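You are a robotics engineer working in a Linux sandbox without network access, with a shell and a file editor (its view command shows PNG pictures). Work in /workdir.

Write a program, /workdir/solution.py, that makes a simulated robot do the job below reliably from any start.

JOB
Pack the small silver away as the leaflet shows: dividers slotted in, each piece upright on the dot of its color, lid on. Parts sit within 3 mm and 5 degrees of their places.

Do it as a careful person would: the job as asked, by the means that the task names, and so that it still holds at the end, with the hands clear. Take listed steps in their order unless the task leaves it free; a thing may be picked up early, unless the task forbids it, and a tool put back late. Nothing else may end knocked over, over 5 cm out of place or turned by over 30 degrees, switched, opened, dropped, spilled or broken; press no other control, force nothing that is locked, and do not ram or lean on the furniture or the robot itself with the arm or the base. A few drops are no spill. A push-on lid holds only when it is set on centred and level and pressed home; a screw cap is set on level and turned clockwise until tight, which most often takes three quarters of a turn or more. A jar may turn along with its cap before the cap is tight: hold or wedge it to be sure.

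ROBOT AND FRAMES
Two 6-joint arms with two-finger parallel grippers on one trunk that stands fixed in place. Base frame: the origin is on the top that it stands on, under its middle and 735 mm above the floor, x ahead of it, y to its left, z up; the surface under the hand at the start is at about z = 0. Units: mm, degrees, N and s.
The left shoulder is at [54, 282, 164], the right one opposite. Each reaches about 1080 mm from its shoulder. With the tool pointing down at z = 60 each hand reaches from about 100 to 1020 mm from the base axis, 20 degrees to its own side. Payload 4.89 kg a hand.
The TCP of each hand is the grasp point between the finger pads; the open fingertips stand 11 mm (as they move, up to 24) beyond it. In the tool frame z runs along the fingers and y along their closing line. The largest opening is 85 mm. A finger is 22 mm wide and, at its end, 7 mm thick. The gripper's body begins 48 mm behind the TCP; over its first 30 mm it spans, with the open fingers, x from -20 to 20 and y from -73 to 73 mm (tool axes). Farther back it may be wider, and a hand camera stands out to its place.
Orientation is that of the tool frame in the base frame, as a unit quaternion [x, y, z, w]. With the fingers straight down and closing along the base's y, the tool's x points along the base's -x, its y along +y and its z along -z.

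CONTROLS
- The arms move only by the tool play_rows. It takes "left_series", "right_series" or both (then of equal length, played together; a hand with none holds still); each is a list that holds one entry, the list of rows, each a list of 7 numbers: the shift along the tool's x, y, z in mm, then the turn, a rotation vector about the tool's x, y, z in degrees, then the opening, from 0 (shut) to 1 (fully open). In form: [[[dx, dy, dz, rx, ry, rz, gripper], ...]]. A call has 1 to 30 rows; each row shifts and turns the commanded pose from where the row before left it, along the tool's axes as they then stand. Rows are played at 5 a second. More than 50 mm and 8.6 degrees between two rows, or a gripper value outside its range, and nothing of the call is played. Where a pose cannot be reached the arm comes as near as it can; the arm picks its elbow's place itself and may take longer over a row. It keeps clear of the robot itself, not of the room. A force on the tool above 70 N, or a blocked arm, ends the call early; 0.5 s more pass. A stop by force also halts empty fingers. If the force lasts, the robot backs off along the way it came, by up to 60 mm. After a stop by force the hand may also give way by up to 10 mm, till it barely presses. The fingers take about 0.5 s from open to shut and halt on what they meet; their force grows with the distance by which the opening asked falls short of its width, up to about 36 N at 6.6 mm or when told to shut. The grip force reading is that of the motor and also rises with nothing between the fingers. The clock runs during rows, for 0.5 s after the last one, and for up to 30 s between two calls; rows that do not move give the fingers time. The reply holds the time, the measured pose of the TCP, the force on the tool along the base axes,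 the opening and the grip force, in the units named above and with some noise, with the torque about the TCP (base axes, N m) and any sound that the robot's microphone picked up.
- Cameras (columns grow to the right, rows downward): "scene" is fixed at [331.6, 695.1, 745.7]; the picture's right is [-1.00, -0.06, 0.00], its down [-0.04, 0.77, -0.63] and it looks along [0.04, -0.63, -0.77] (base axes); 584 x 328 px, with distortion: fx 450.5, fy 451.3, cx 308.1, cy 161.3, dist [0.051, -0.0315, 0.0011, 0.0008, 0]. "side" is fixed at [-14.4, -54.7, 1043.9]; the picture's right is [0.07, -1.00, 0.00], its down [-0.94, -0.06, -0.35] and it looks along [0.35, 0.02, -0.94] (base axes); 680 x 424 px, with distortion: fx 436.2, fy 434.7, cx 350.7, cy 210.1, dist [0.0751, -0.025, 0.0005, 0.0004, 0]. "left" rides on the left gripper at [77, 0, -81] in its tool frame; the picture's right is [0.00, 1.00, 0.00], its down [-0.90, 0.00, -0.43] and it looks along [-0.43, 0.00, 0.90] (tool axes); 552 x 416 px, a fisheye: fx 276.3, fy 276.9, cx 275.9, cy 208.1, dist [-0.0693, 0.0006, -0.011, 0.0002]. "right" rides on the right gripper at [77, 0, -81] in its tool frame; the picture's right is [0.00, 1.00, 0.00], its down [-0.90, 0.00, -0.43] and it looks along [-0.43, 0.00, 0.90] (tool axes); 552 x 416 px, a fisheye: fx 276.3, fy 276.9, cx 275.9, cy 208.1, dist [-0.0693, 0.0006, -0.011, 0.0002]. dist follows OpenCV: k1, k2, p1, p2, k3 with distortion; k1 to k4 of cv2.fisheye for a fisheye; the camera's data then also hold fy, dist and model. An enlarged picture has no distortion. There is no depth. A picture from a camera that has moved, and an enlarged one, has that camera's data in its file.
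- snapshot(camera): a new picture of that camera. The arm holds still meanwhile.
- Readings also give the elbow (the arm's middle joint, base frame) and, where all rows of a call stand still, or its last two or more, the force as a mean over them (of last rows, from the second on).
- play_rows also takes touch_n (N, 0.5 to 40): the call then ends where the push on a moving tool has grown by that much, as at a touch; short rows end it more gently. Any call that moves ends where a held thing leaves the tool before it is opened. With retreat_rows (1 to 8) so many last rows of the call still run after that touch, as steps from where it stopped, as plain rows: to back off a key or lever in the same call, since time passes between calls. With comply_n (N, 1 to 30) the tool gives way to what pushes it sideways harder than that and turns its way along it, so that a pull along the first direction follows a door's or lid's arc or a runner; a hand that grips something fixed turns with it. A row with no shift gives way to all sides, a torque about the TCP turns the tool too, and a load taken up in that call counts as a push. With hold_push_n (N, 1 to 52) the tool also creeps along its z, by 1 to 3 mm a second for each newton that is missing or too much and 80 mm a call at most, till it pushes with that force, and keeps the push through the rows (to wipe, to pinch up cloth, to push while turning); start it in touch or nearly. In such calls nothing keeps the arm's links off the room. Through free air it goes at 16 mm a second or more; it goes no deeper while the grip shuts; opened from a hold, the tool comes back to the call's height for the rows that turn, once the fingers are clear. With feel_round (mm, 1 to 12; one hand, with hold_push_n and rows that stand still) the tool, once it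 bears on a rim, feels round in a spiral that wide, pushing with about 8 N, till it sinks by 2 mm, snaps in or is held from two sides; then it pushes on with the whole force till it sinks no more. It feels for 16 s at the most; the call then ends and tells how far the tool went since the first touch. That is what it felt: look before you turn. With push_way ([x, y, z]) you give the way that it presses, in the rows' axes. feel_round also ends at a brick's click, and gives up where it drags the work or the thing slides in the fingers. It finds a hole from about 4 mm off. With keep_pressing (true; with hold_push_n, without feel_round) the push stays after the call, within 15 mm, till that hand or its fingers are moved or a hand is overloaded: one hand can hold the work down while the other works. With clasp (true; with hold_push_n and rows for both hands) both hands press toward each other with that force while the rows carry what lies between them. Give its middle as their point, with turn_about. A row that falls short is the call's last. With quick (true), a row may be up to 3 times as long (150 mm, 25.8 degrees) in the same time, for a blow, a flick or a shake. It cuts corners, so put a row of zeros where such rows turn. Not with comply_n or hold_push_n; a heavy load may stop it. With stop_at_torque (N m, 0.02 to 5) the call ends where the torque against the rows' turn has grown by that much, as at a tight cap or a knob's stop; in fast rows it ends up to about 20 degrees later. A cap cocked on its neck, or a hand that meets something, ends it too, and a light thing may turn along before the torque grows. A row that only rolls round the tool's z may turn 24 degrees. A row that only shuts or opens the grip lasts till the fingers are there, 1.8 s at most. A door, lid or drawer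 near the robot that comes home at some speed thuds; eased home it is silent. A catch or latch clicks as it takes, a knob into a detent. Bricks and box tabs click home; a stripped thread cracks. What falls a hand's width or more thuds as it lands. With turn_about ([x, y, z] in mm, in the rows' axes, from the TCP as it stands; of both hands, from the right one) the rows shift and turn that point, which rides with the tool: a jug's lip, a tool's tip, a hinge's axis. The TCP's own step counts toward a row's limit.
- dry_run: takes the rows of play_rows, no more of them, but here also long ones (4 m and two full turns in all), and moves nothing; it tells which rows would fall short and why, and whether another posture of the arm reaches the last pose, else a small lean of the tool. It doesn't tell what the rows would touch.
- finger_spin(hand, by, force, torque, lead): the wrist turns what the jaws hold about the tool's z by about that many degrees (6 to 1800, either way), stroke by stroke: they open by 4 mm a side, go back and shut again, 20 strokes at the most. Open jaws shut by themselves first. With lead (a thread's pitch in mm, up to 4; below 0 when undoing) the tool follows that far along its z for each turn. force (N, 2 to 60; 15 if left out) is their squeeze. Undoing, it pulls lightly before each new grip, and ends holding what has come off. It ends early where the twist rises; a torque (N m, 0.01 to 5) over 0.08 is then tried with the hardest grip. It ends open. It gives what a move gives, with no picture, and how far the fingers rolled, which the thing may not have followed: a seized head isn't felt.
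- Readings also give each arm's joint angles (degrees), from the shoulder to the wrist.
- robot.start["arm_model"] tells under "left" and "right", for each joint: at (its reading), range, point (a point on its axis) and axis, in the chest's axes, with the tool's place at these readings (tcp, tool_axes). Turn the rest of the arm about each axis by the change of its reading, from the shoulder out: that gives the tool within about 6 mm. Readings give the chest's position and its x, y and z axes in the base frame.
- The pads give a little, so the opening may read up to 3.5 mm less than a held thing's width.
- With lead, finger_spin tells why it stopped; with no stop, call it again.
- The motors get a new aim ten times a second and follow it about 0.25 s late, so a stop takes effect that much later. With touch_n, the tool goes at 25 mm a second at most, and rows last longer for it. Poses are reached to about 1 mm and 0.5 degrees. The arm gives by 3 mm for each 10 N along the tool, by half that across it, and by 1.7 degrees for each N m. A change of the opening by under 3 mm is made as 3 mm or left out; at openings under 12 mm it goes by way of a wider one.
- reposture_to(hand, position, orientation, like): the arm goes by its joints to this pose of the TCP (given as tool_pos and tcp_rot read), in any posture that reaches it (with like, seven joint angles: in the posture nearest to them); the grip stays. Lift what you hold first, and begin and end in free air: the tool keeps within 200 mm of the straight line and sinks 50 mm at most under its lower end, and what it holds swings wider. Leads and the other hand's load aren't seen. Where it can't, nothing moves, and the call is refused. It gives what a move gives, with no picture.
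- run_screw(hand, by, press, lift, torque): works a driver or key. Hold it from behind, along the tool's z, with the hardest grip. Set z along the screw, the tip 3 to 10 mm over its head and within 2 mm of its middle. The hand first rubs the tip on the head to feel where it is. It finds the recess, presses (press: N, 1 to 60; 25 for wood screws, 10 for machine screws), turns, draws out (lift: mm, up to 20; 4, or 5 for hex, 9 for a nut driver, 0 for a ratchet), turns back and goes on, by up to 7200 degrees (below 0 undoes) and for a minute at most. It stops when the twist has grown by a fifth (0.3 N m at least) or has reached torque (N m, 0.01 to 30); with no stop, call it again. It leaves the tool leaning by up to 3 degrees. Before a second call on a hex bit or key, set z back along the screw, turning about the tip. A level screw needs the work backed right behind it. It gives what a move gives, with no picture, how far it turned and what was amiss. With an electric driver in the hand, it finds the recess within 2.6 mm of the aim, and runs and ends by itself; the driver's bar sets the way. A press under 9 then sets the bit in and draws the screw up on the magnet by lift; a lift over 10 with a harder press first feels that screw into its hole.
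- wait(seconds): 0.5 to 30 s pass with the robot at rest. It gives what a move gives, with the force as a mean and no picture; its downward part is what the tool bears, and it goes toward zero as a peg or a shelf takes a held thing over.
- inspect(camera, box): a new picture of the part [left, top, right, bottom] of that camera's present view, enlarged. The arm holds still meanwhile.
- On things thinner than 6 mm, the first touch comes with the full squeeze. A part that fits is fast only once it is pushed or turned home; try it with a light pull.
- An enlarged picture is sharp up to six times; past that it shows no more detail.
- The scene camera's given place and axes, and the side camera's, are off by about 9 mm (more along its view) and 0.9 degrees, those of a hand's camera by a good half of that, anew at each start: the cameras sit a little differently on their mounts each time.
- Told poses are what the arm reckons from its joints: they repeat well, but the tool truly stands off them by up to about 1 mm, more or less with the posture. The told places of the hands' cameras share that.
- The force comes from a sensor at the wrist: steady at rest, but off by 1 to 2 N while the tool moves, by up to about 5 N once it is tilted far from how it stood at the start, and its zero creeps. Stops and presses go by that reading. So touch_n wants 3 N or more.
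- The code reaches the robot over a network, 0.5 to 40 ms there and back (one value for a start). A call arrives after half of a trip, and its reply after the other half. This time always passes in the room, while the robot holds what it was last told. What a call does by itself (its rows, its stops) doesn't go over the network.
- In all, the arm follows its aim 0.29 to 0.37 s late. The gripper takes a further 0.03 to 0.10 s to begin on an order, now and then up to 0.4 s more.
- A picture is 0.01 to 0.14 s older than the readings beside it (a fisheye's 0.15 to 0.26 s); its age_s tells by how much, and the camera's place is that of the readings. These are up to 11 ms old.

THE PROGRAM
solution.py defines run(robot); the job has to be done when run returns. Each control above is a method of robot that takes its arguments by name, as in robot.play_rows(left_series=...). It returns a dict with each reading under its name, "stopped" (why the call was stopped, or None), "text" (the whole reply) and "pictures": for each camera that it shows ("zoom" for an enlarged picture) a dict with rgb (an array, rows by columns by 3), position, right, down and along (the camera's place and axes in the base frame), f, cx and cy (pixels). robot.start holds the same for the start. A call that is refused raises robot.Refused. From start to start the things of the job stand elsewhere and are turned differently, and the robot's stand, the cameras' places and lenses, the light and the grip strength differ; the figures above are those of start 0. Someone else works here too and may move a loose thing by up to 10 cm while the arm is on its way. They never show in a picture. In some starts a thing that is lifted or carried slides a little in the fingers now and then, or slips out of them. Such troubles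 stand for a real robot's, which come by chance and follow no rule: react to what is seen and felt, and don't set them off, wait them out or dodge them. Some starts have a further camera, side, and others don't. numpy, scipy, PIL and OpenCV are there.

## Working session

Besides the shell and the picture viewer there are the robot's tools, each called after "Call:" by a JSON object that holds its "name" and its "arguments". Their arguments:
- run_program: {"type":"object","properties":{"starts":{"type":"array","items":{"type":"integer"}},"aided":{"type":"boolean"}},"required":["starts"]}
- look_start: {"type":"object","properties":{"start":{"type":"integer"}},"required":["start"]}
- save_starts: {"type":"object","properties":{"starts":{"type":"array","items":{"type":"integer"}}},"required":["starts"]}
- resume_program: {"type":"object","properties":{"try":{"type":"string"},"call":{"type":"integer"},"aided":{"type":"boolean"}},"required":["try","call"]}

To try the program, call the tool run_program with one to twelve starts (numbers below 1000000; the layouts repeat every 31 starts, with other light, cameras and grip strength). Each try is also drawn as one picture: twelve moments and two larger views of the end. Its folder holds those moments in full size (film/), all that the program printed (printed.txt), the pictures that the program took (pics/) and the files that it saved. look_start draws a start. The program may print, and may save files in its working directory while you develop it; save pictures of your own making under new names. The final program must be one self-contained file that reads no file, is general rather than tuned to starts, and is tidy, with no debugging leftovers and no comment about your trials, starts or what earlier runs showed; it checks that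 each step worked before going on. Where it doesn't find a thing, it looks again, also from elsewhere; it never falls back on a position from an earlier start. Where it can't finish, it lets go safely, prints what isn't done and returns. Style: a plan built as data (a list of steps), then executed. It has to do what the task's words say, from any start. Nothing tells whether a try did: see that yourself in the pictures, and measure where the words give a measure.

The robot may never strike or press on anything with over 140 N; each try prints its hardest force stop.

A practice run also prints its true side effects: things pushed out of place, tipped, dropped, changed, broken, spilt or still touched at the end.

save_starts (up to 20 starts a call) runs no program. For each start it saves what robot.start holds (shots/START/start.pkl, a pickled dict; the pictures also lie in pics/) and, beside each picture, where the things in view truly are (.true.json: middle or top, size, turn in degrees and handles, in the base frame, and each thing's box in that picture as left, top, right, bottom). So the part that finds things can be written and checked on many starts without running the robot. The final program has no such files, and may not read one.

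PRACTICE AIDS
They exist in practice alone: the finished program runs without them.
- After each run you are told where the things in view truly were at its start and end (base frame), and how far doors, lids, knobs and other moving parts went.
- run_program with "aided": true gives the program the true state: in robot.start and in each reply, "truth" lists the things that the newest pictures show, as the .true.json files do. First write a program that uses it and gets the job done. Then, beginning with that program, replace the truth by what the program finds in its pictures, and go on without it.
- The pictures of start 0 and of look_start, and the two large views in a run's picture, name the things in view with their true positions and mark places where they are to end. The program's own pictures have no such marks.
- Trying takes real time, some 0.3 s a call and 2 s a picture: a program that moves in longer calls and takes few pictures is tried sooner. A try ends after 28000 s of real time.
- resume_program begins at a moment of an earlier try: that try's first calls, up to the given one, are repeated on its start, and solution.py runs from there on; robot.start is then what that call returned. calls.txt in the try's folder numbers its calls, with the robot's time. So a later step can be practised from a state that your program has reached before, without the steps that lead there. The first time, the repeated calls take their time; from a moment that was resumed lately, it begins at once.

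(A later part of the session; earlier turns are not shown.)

Call:
{"name": "run_program", "arguments": {"starts": [216,217,218,219,220,221,222,223,224,225,226]}}

```text
start 216: the program ran to its end; ended at 1587 s after 1109 calls; force stops 0; side effects: none; picture: runs/047_start216/film.png
truly, at the start (base frame, mm): long divider middle [315.0, 157.0, 23.0], turned 0.0 degrees; short divider middle [240.0, 217.0, 23.0], turned 0.0 degrees; short divider middle [240.0, 277.0, 23.0], turned 0.0 degrees; short divider middle [390.0, 217.0, 23.0], turned 0.0 degrees; short divider middle [390.0, 277.0, 23.0], turned 0.0 degrees; salt cellar middle [190.0, -321.0, 32.0], turned 151.0 degrees; cordial cup middle [296.0, -340.0, 36.0], turned 44.0 degrees; cordial cup middle [435.0, -391.0, 36.0], turned -80.0 degrees; cordial cup middle [351.0, -258.0, 36.0], turned -90.0 degrees; pepper pot middle [191.0, -253.0, 36.0], turned -81.0 degrees; pepper pot middle [330.0, -432.0, 36.0], turned -105.0 degrees; cordial cup middle [191.0, -388.0, 36.0], turned -152.0 degrees; cordial cup middle [261.0, -491.0, 19.0], turned -179.0 degrees; cordial cup middle [99.0, -123.0, 28.0], turned 149.0 degrees; salt cellar middle [411.0, -249.0, 32.0], turned 145.0 degrees; storage box lid middle [403.0, -53.0, 52.0], turned -90.0 degrees
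truly, at the end (base frame, mm): long divider middle [236.0, -52.0, 35.0], turned -90.0 degrees; short divider middle [236.0, -139.0, 35.0], turned 0.0 degrees; short divider middle [235.0, -23.0, 35.0], turned 0.0 degrees; short divider middle [236.0, -81.0, 35.0], turned 0.0 degrees; short divider middle [235.0, 35.0, 35.0], turned 0.0 degrees; salt cellar middle [205.0, -168.0, 44.0], turned 43.0 degrees; cordial cup middle [205.0, -52.0, 48.0], turned 72.0 degrees; cordial cup middle [205.0, 7.0, 48.0], turned -47.0 degrees; cordial cup middle [265.0, -110.0, 48.0], turned -60.0 degrees; pepper pot middle [266.0, -169.0, 48.0], turned 142.0 degrees; pepper pot middle [205.0, 64.0, 48.0], turned -56.0 degrees; cordial cup middle [265.0, -52.0, 48.0], turned -121.0 degrees; cordial cup middle [266.0, 6.0, 48.0], turned -5.0 degrees; cordial cup middle [205.0, -110.0, 48.0], turned 133.0 degrees; salt cellar middle [266.0, 63.0, 44.0], turned -136.0 degrees; storage box lid middle [236.0, -51.0, 63.0], turned -90.0 degrees
The box is packed and its lid is on.

start 217: the program ran to its end; ended at 1575 s after 1061 calls; force stops 0; side effects: none; picture: runs/047_start217/film.png
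truly, at the start (base frame, mm): long divider middle [315.0, 257.0, 23.0], turned 0.0 degrees; short divider middle [240.0, 317.0, 23.0], turned 0.0 degrees; short divider middle [240.0, 377.0, 23.0], turned 0.0 degrees; short divider middle [390.0, 317.0, 23.0], turned 0.0 degrees; short divider middle [390.0, 377.0, 23.0], turned 0.0 degrees; salt cellar middle [17.0, -204.0, 24.0], turned 162.0 degrees; cordial cup middle [124.0, -98.0, 19.0], turned 73.0 degrees; cordial cup middle [384.0, -266.0, 36.0], turned -84.0 degrees; cordial cup middle [351.0, -158.0, 36.0], turned -90.0 degrees; pepper pot middle [272.0, -229.0, 36.0], turned -135.0 degrees; pepper pot middle [456.0, -307.0, 36.0], turned 31.0 degrees; cordial cup middle [195.0, -233.0, 36.0], turned -90.0 degrees; cordial cup middle [222.0, -349.0, 36.0], turned -117.0 degrees; cordial cup middle [275.0, -157.0, 36.0], turned -24.0 degrees; salt cellar middle [412.0, -168.0, 32.0], turned 82.0 degrees; storage box lid middle [403.0, 47.0, 52.0], turned -90.0 degrees
truly, at the end (base frame, mm): long divider middle [235.0, 47.0, 35.0], turned -90.0 degrees; short divider middle [235.0, -39.0, 35.0], turned 0.0 degrees; short divider middle [235.0, 76.0, 35.0], turned 0.0 degrees; short divider middle [236.0, 18.0, 35.0], turned 0.0 degrees; short divider middle [235.0, 134.0, 35.0], turned 0.0 degrees; salt cellar middle [266.0, 163.0, 44.0], turned -132.0 degrees; cordial cup middle [266.0, 105.0, 48.0], turned 118.0 degrees; cordial cup middle [265.0, 47.0, 48.0], turned -44.0 degrees; cordial cup middle [265.0, -11.0, 48.0], turned -83.0 degrees; pepper pot middle [266.0, -69.0, 48.0], turned -77.0 degrees; pepper pot middle [206.0, 164.0, 48.0], turned 63.0 degrees; cordial cup middle [205.0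, 48.0, 48.0], turned -47.0 degrees; cordial cup middle [205.0, 105.0, 48.0], turned -63.0 degrees; cordial cup middle [205.0, -10.0, 48.0], turned -1.0 degrees; salt cellar middle [204.0, -68.0, 44.0], turned 21.0 degrees; storage box lid middle [235.0, 47.0, 63.0], turned -90.0 degrees
pack pepper pot 2 of 2: the pepper pot is not between the fingers
pack pepper pot 2 of 2: a pepper pot is not where it was
The box is packed and its lid is on.

start 218: the program ran to its end; ended at 1532 s after 1033 calls; force stops 0; side effects: none; picture: runs/047_start218/film.png
truly, at the start (base frame, mm): long divider middle [315.0, 257.0, 23.0], turned 0.0 degrees; short divider middle [240.0, 317.0, 23.0], turned 0.0 degrees; short divider middle [240.0, 377.0, 23.0], turned 0.0 degrees; short divider middle [390.0, 317.0, 23.0], turned 0.0 degrees; short divider middle [390.0, 377.0, 23.0], turned 0.0 degrees; salt cellar middle [80.0, -83.0, 24.0], turned 89.0 degrees; cordial cup middle [165.0, -186.0, 36.0], turned -136.0 degrees; cordial cup middle [467.0, -267.0, 36.0], turned 123.0 degrees; cordial cup middle [351.0, -158.0, 36.0], turned -90.0 degrees; pepper pot middle [267.0, -212.0, 36.0], turned -81.0 degrees; pepper pot middle [392.0, -301.0, 36.0], turned 71.0 degrees; cordial cup middle [97.0, -293.0, 19.0], turned -83.0 degrees; cordial cup middle [273.0, -308.0, 36.0], turned -90.0 degrees; cordial cup middle [212.0, -288.0, 36.0], turned 133.0 degrees; salt cellar middle [429.0, -158.0, 32.0], turned -90.0 degrees; storage box lid middle [403.0, 47.0, 52.0], turned -90.0 degrees
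truly, at the end (base frame, mm): long divider middle [235.0, 48.0, 35.0], turned -90.0 degrees; short divider middle [235.0, -39.0, 35.0], turned 0.0 degrees; short divider middle [235.0, 77.0, 35.0], turned 0.0 degrees; short divider middle [236.0, 19.0, 35.0], turned 0.0 degrees; short divider middle [236.0, 135.0, 35.0], turned 0.0 degrees; salt cellar middle [205.0, -69.0, 44.0], turned 46.0 degrees; cordial cup middle [205.0, -11.0, 48.0], turned -136.0 degrees; cordial cup middle [206.0, 106.0, 48.0], turned 175.0 degrees; cordial cup middle [265.0, -11.0, 48.0], turned -90.0 degrees; pepper pot middle [265.0, -68.0, 48.0], turned -14.0 degrees; pepper pot middle [205.0, 164.0, 48.0], turned 91.0 degrees; cordial cup middle [266.0, 105.0, 48.0], turned -119.0 degrees; cordial cup middle [264.0, 47.0, 48.0], turned -19.0 degrees; cordial cup middle [205.0, 48.0, 48.0], turned 142.0 degrees; salt cellar middle [265.0, 164.0, 44.0], turned 1.0 degrees; storage box lid middle [235.0, 47.0, 63.0], turned -90.0 degrees
The box is packed and its lid is on.

start 219: the program ran to its end; ended at 1439 s after 998 calls; force stops 0; side effects: none; picture: runs/047_start219/film.png
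truly, at the start (base frame, mm): long divider middle [315.0, 207.0, 23.0], turned 0.0 degrees; short divider middle [240.0, 267.0, 23.0], turned 0.0 degrees; short divider middle [240.0, 327.0, 23.0], turned 0.0 degrees; short divider middle [390.0, 267.0, 23.0], turned 0.0 degrees; short divider middle [390.0, 327.0, 23.0], turned 0.0 degrees; salt cellar middle [262.0, -313.0, 32.0], turned 21.0 degrees; cordial cup middle [18.0, -178.0, 28.0], turned 117.0 degrees; cordial cup middle [404.0, -270.0, 36.0], turned 9.0 degrees; cordial cup middle [351.0, -199.0, 36.0], turned -113.0 degrees; pepper pot middle [221.0, -201.0, 36.0], turned -166.0 degrees; pepper pot middle [394.0, -395.0, 36.0], turned -169.0 degrees; cordial cup middle [88.0, -88.0, 28.0], turned -55.0 degrees; cordial cup middle [245.0, -392.0, 36.0], turned -162.0 degrees; cordial cup middle [77.0, -255.0, 28.0], turned 147.0 degrees; salt cellar middle [429.0, -208.0, 32.0], turned -90.0 degrees; storage box lid middle [403.0, -3.0, 52.0], turned -90.0 degrees
truly, at the end (base frame, mm): long divider middle [236.0, -2.0, 35.0], turned -90.0 degrees; short divider middle [236.0, -90.0, 35.0], turned 0.0 degrees; short divider middle [236.0, 26.0, 35.0], turned 0.0 degrees; short divider middle [235.0, -32.0, 35.0], turned 0.0 degrees; short divider middle [236.0, 84.0, 35.0], turned 0.0 degrees; salt cellar middle [205.0, -120.0, 44.0], turned -68.0 degrees; cordial cup middle [204.0, -4.0, 48.0], turned 104.0 degrees; cordial cup middle [265.0, -3.0, 48.0], turned 34.0 degrees; cordial cup middle [265.0, -61.0, 48.0], turned -96.0 degrees; pepper pot middle [265.0, -119.0, 48.0], turned -139.0 degrees; pepper pot middle [205.0, 113.0, 48.0], turned -139.0 degrees; cordial cup middle [204.0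, -60.0, 48.0], turned -87.0 degrees; cordial cup middle [265.0, 55.0, 48.0], turned -72.0 degrees; cordial cup middle [205.0, 54.0, 48.0], turned 151.0 degrees; salt cellar middle [264.0, 113.0, 44.0], turned 155.0 degrees; storage box lid middle [235.0, -3.0, 63.0], turned -90.0 degrees
The box is packed and its lid is on.

start 220: the program ran to its end; ended at 1551 s after 1056 calls; force stops 0; side effects: none; picture: runs/047_start220/film.png
truly, at the start (base frame, mm): long divider middle [315.0, 257.0, 23.0], turned 0.0 degrees; short divider middle [240.0, 317.0, 23.0], turned 0.0 degrees; short divider middle [240.0, 377.0, 23.0], turned 0.0 degrees; short divider middle [390.0, 317.0, 23.0], turned 0.0 degrees; short divider middle [390.0, 377.0, 23.0], turned 0.0 degrees; salt cellar middle [135.0, -169.0, 27.0], turned 180.0 degrees; cordial cup middle [101.0, 71.0, 28.0], turned 50.0 degrees; cordial cup middle [374.0, -234.0, 36.0], turned 119.0 degrees; cordial cup middle [351.0, -158.0, 36.0], turned -90.0 degrees; pepper pot middle [237.0, -199.0, 36.0], turned -119.0 degrees; pepper pot middle [394.0, -310.0, 36.0], turned -86.0 degrees; cordial cup middle [213.0, -262.0, 36.0], turned -5.0 degrees; cordial cup middle [178.0, -336.0, 36.0], turned 33.0 degrees; cordial cup middle [302.0, -235.0, 36.0], turned -65.0 degrees; salt cellar middle [429.0, -158.0, 32.0], turned -90.0 degrees; storage box lid middle [403.0, 47.0, 52.0], turned -90.0 degrees
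truly, at the end (base frame, mm): long divider middle [235.0, 48.0, 35.0], turned -90.0 degrees; short divider middle [236.0, -40.0, 35.0], turned 0.0 degrees; short divider middle [236.0, 76.0, 35.0], turned 0.0 degrees; short divider middle [235.0, 18.0, 35.0], turned 0.0 degrees; short divider middle [235.0, 134.0, 35.0], turned 0.0 degrees; salt cellar middle [264.0, 164.0, 44.0], turned -136.0 degrees; cordial cup middle [204.0, -11.0, 48.0], turned 27.0 degrees; cordial cup middle [265.0, 48.0, 48.0], turned 169.0 degrees; cordial cup middle [265.0, -11.0, 48.0], turned -55.0 degrees; pepper pot middle [265.0, -68.0, 48.0], turned -66.0 degrees; pepper pot middle [205.0, 162.0, 48.0], turned -155.0 degrees; cordial cup middle [205.0, 105.0, 48.0], turned 40.0 degrees; cordial cup middle [265.0, 105.0, 48.0], turned 20.0 degrees; cordial cup middle [205.0, 47.0, 48.0], turned -60.0 degrees; salt cellar middle [205.0, -70.0, 44.0], turned -140.0 degrees; storage box lid middle [235.0, 48.0, 63.0], turned -90.0 degrees
pack pepper pot 2 of 2: the pepper pot is not between the fingers
pack pepper pot 2 of 2: a pepper pot is not where it was
The box is packed and its lid is on.

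start 221: the program ran to its end; ended at 1961 s after 1258 calls; force stops 0; side effects: none; picture: runs/047_start221/film.png
truly, at the start (base frame, mm): long divider middle [315.0, 257.0, 23.0], turned 0.0 degrees; short divider middle [240.0, 317.0, 23.0], turned 0.0 degrees; short divider middle [240.0, 377.0, 23.0], turned 0.0 degrees; short divider middle [390.0, 317.0, 23.0], turned 0.0 degrees; short divider middle [390.0, 377.0, 23.0], turned 0.0 degrees; salt cellar middle [263.0, -193.0, 32.0], turned -149.0 degrees; cordial cup middle [115.0, -42.0, 28.0], turned 139.0 degrees; cordial cup middle [288.0, -399.0, 19.0], turned 0.0 degrees; cordial cup middle [351.0, -158.0, 36.0], turned -90.0 degrees; pepper pot middle [52.0, -170.0, 28.0], turned -98.0 degrees; pepper pot middle [402.0, -335.0, 36.0], turned 93.0 degrees; cordial cup middle [335.0, -291.0, 36.0], turned -161.0 degrees; cordial cup middle [193.0, -346.0, 36.0], turned -96.0 degrees; cordial cup middle [91.0, -238.0, 28.0], turned 12.0 degrees; salt cellar middle [439.0, -170.0, 32.0], turned -73.0 degrees; storage box lid middle [403.0, 47.0, 52.0], turned -90.0 degrees
truly, at the end (base frame, mm): long divider middle [236.0, 48.0, 35.0], turned -90.0 degrees; short divider middle [236.0, -40.0, 35.0], turned 0.0 degrees; short divider middle [236.0, 76.0, 35.0], turned 0.0 degrees; short divider middle [236.0, 18.0, 35.0], turned 0.0 degrees; short divider middle [236.0, 134.0, 35.0], turned 0.0 degrees; salt cellar middle [204.0, -69.0, 44.0], turned -164.0 degrees; cordial cup middle [205.0, -10.0, 48.0], turned 108.0 degrees; cordial cup middle [265.0, 105.0, 48.0], turned -27.0 degrees; cordial cup middle [204.0, 105.0, 48.0], turned -39.0 degrees; pepper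 pot middle [265.0, -69.0, 48.0], turned 148.0 degrees; pepper pot middle [206.0, 163.0, 48.0], turned 149.0 degrees; cordial cup middle [205.0, 47.0, 48.0], turned -154.0 degrees; cordial cup middle [266.0, 47.0, 48.0], turned -31.0 degrees; cordial cup middle [265.0, -12.0, 48.0], turned 21.0 degrees; salt cellar middle [266.0, 163.0, 44.0], turned -156.0 degrees; storage box lid middle [236.0, 48.0, 63.0], turned -90.0 degrees
pack long divider 1 of 1: the right arm was stopped in row 10 (right hand): the held thing left the tool; the commanded pose is now the measured one
pack short divider 1 of 4: the right arm was stopped in row 6 (right hand): the held thing left the tool; the commanded pose is now the measured one
pack cup 2 of 6: the cup is not between the fingers
pack cup 5 of 6: a cup is not where it was
pack cup 5 of 6: no way to set the cup down
The box is packed and its lid is on.

start 222: the program ran to its end; ended at 1729 s after 1152 calls; force stops 0; side effects: none; picture: runs/047_start222/film.png
truly, at the start (base frame, mm): long divider middle [315.0, 257.0, 23.0], turned 0.0 degrees; short divider middle [240.0, 317.0, 23.0], turned 0.0 degrees; short divider middle [240.0, 377.0, 23.0], turned 0.0 degrees; short divider middle [390.0, 317.0, 23.0], turned 0.0 degrees; short divider middle [390.0, 377.0, 23.0], turned 0.0 degrees; salt cellar middle [83.0, -145.0, 24.0], turned -33.0 degrees; cordial cup middle [277.0, -147.0, 36.0], turned 101.0 degrees; cordial cup middle [317.0, -412.0, 18.0], turned -10.0 degrees; cordial cup middle [351.0, -158.0, 36.0], turned -90.0 degrees; pepper pot middle [61.0, -245.0, 28.0], turned -61.0 degrees; pepper pot middle [394.0, -341.0, 36.0], turned -22.0 degrees; cordial cup middle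 [264.0, -223.0, 36.0], turned 141.0 degrees; cordial cup middle [175.0, -314.0, 36.0], turned -59.0 degrees; cordial cup middle [351.0, -233.0, 36.0], turned -90.0 degrees; salt cellar middle [429.0, -158.0, 32.0], turned -90.0 degrees; storage box lid middle [403.0, 47.0, 52.0], turned -90.0 degrees
truly, at the end (base frame, mm): long divider middle [235.0, 48.0, 35.0], turned -90.0 degrees; short divider middle [236.0, -40.0, 35.0], turned 0.0 degrees; short divider middle [236.0, 77.0, 35.0], turned 0.0 degrees; short divider middle [235.0, 18.0, 35.0], turned 0.0 degrees; short divider middle [236.0, 135.0, 35.0], turned 0.0 degrees; salt cellar middle [204.0, -70.0, 44.0], turned -144.0 degrees; cordial cup middle [205.0, -11.0, 48.0], turned 144.0 degrees; cordial cup middle [265.0, 106.0, 48.0], turned -16.0 degrees; cordial cup middle [265.0, -11.0, 48.0], turned -63.0 degrees; pepper pot middle [265.0, -70.0, 48.0], turned 149.0 degrees; pepper pot middle [204.0, 163.0, 48.0], turned 92.0 degrees; cordial cup middle [204.0, 48.0, 48.0], turned -179.0 degrees; cordial cup middle [205.0, 105.0, 48.0], turned -12.0 degrees; cordial cup middle [265.0, 47.0, 48.0], turned -50.0 degrees; salt cellar middle [265.0, 163.0, 44.0], turned -91.0 degrees; storage box lid middle [234.0, 48.0, 63.0], turned -90.0 degrees
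pack cup 6 of 6: the cup is not between the fingers
The box is packed and its lid is on.

start 223: the program ran to its end; ended at 1449 s after 1017 calls; force stops 0; side effects: none; picture: runs/047_start223/film.png
truly, at the start (base frame, mm): long divider middle [315.0, 157.0, 23.0], turned 0.0 degrees; short divider middle [240.0, 217.0, 23.0], turned 0.0 degrees; short divider middle [240.0, 277.0, 23.0], turned 0.0 degrees; short divider middle [390.0, 217.0, 23.0], turned 0.0 degrees; short divider middle [390.0, 277.0, 23.0], turned 0.0 degrees; salt cellar middle [66.0, -168.0, 24.0], turned 119.0 degrees; cordial cup middle [103.0, -97.0, 28.0], turned 76.0 degrees; cordial cup middle [407.0, -372.0, 36.0], turned -87.0 degrees; cordial cup middle [367.0, -258.0, 36.0], turned -67.0 degrees; pepper pot middle [-5.0, -226.0, 28.0], turned -98.0 degrees; pepper pot middle [435.0, -470.0, 32.0], turned 103.0 degrees; cordial cup middle [271.0, -256.0, 36.0], turned -114.0 degrees; cordial cup middle [211.0, -483.0, 19.0], turned 168.0 degrees; cordial cup middle [324.0, -346.0, 36.0], turned -137.0 degrees; salt cellar middle [432.0, -274.0, 32.0], turned -96.0 degrees; storage box lid middle [403.0, -53.0, 52.0], turned -90.0 degrees
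truly, at the end (base frame, mm): long divider middle [236.0, -53.0, 35.0], turned -90.0 degrees; short divider middle [236.0, -140.0, 35.0], turned 0.0 degrees; short divider middle [235.0, -24.0, 35.0], turned 0.0 degrees; short divider middle [236.0, -82.0, 35.0], turned 0.0 degrees; short divider middle [235.0, 34.0, 35.0], turned 0.0 degrees; salt cellar middle [205.0, -170.0, 44.0], turned 133.0 degrees; cordial cup middle [205.0, -110.0, 48.0], turned 62.0 degrees; cordial cup middle [205.0, 6.0, 48.0], turned -43.0 degrees; cordial cup middle [205.0, -52.0, 48.0], turned -56.0 degrees; pepper pot middle [265.0, -168.0, 48.0], turned 113.0 degrees; pepper pot middle [205.0, 63.0, 48.0], turned 148.0 degrees; cordial cup middle [264.0, -110.0, 48.0], turned -92.0 degrees; cordial cup middle [265.0, 5.0, 48.0], turned 171.0 degrees; cordial cup middle [265.0, -52.0, 48.0], turned -131.0 degrees; salt cellar middle [265.0, 63.0, 44.0], turned 92.0 degrees; storage box lid middle [235.0, -52.0, 63.0], turned -90.0 degrees
The box is packed and its lid is on.

start 224: the program ran to its end; ended at 1570 s after 1086 calls; force stops 0; side effects: none; picture: runs/047_start224/film.png
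truly, at the start (base frame, mm): long divider middle [315.0, 257.0, 23.0], turned 0.0 degrees; short divider middle [240.0, 317.0, 23.0], turned 0.0 degrees; short divider middle [240.0, 377.0, 23.0], turned 0.0 degrees; short divider middle [390.0, 317.0, 23.0], turned 0.0 degrees; short divider middle [390.0, 377.0, 23.0], turned 0.0 degrees; salt cellar middle [165.0, -155.0, 32.0], turned 34.0 degrees; cordial cup middle [30.0, -163.0, 28.0], turned -135.0 degrees; cordial cup middle [416.0, -248.0, 36.0], turned -128.0 degrees; cordial cup middle [351.0, -158.0, 36.0], turned -90.0 degrees; pepper pot middle [273.0, -158.0, 36.0], turned -90.0 degrees; pepper pot middle [407.0, -333.0, 36.0], turned 54.0 degrees; cordial cup middle [101.0, 16.0, 28.0], turned -172.0 degrees; cordial cup middle [245.0, -332.0, 36.0], turned 165.0 degrees; cordial cup middle [339.0, -219.0, 36.0], turned 49.0 degrees; salt cellar middle [444.0, -174.0, 32.0], turned -40.0 degrees; storage box lid middle [403.0, 47.0, 52.0], turned -90.0 degrees
truly, at the end (base frame, mm): long divider middle [236.0, 47.0, 35.0], turned -90.0 degrees; short divider middle [235.0, -39.0, 35.0], turned 0.0 degrees; short divider middle [236.0, 76.0, 35.0], turned 0.0 degrees; short divider middle [235.0, 18.0, 35.0], turned 0.0 degrees; short divider middle [236.0, 134.0, 35.0], turned -180.0 degrees; salt cellar middle [206.0, -68.0, 44.0], turned 124.0 degrees; cordial cup middle [206.0, 48.0, 48.0], turned -153.0 degrees; cordial cup middle [204.0, 105.0, 48.0], turned -100.0 degrees; cordial cup middle [265.0, -10.0, 48.0], turned -76.0 degrees; pepper pot middle [265.0, -68.0, 48.0], turned -20.0 degrees; pepper pot middle [204.0, 164.0, 48.0], turned 176.0 degrees; cordial cup middle [204.0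, -10.0, 48.0], turned -166.0 degrees; cordial cup middle [265.0, 106.0, 48.0], turned -161.0 degrees; cordial cup middle [266.0, 49.0, 48.0], turned 42.0 degrees; salt cellar middle [266.0, 164.0, 44.0], turned -45.0 degrees; storage box lid middle [235.0, 48.0, 63.0], turned -90.0 degrees
pack short divider 4 of 4: the short divider has slid in the fingers
The box is packed and its lid is on.

start 225: the program ran to its end; ended at 1672 s after 1123 calls; force stops 0; side effects: none; picture: runs/047_start225/film.png
truly, at the start (base frame, mm): long divider middle [315.0, 257.0, 23.0], turned 0.0 degrees; short divider middle [240.0, 317.0, 23.0], turned 0.0 degrees; short divider middle [240.0, 377.0, 23.0], turned 0.0 degrees; short divider middle [390.0, 317.0, 23.0], turned 0.0 degrees; short divider middle [390.0, 377.0, 23.0], turned 0.0 degrees; salt cellar middle [261.0, -178.0, 32.0], turned 159.0 degrees; cordial cup middle [15.0, -158.0, 28.0], turned 13.0 degrees; cordial cup middle [437.0, -301.0, 36.0], turned -26.0 degrees; cordial cup middle [351.0, -158.0, 36.0], turned -90.0 degrees; pepper pot middle [335.0, -250.0, 36.0], turned 158.0 degrees; pepper pot middle [363.0, -344.0, 36.0], turned -94.0 degrees; cordial cup middle [116.0, -109.0, 28.0], turned 35.0 degrees; cordial cup middle [206.0, -304.0, 36.0], turned 170.0 degrees; cordial cup middle [117.0, 101.0, 28.0], turned -128.0 degrees; salt cellar middle [417.0, -172.0, 32.0], turned 116.0 degrees; storage box lid middle [403.0, 47.0, 52.0], turned -90.0 degrees
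truly, at the end (base frame, mm): long divider middle [235.0, 46.0, 35.0], turned -90.0 degrees; short divider middle [235.0, -40.0, 35.0], turned 0.0 degrees; short divider middle [235.0, 75.0, 35.0], turned 180.0 degrees; short divider middle [236.0, 17.0, 35.0], turned 0.0 degrees; short divider middle [236.0, 133.0, 35.0], turned 180.0 degrees; salt cellar middle [205.0, -70.0, 44.0], turned 117.0 degrees; cordial cup middle [265.0, 46.0, 48.0], turned 99.0 degrees; cordial cup middle [265.0, 105.0, 48.0], turned 16.0 degrees; cordial cup middle [265.0, -12.0, 48.0], turned -139.0 degrees; pepper pot middle [264.0, -69.0, 48.0], turned -89.0 degrees; pepper pot middle [206.0, 163.0, 48.0], turned 0.0 degrees; cordial cup middle [205.0, -11.0, 48.0], turned 53.0 degrees; cordial cup middle [206.0, 105.0, 48.0], turned -119.0 degrees; cordial cup middle [205.0, 47.0, 48.0], turned -91.0 degrees; salt cellar middle [266.0, 163.0, 44.0], turned 95.0 degrees; storage box lid middle [236.0, 47.0, 63.0], turned -90.0 degrees
pack short divider 2 of 4: the right arm was stopped in row 6 (right hand): the held thing left the tool; the commanded pose is now the measured one
pack short divider 3 of 4: the short divider has slid in the fingers
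The box is packed and its lid is on.

start 226: the program ran to its end; ended at 1528 s after 1070 calls; force stops 0; side effects: none; picture: runs/047_start226/film.png
truly, at the start (base frame, mm): long divider middle [315.0, 257.0, 23.0], turned 0.0 degrees; short divider middle [240.0, 317.0, 23.0], turned 0.0 degrees; short divider middle [240.0, 377.0, 23.0], turned 0.0 degrees; short divider middle [390.0, 317.0, 23.0], turned 0.0 degrees; short divider middle [390.0, 377.0, 23.0], turned 0.0 degrees; salt cellar middle [102.0, -60.0, 24.0], turned 174.0 degrees; cordial cup middle [97.0, 113.0, 28.0], turned -73.0 degrees; cordial cup middle [374.0, -238.0, 36.0], turned -87.0 degrees; cordial cup middle [351.0, -158.0, 36.0], turned -90.0 degrees; pepper pot middle [273.0, -158.0, 36.0], turned -90.0 degrees; pepper pot middle [442.0, -313.0, 36.0], turned 124.0 degrees; cordial cup middle [158.0, -238.0, 36.0], turned 56.0 degrees; cordial cup middle [218.0, -308.0, 36.0], turned -64.0 degrees; cordial cup middle [249.0, -220.0, 36.0], turned 30.0 degrees; salt cellar middle [416.0, -170.0, 32.0], turned -118.0 degrees; storage box lid middle [403.0, 47.0, 52.0], turned -90.0 degrees
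truly, at the end (base frame, mm): long divider middle [235.0, 47.0, 35.0], turned -90.0 degrees; short divider middle [235.0, -40.0, 35.0], turned 0.0 degrees; short divider middle [235.0, 76.0, 35.0], turned 0.0 degrees; short divider middle [236.0, 17.0, 35.0], turned 0.0 degrees; short divider middle [236.0, 134.0, 35.0], turned 0.0 degrees; salt cellar middle [205.0, -70.0, 44.0], turned 143.0 degrees; cordial cup middle [205.0, -12.0, 48.0], turned -96.0 degrees; cordial cup middle [205.0, 105.0, 48.0], turned -114.0 degrees; cordial cup middle [266.0, 47.0, 48.0], turned -108.0 degrees; pepper pot middle [266.0, -70.0, 48.0], turned -179.0 degrees; pepper pot middle [205.0, 164.0, 48.0], turned -140.0 degrees; cordial cup middle [206.0, 47.0, 48.0], turned 68.0 degrees; cordial cup middle [265.0, 104.0, 48.0], turned -20.0 degrees; cordial cup middle [265.0, -11.0, 48.0], turned 44.0 degrees; salt cellar middle [266.0, 163.0, 44.0], turned -159.0 degrees; storage box lid middle [236.0, 47.0, 63.0], turned -90.0 degrees
pack cup 2 of 6: the cup is not between the fingers
pack cup 2 of 6: a cup is not where it was
The box is packed and its lid is on.
```

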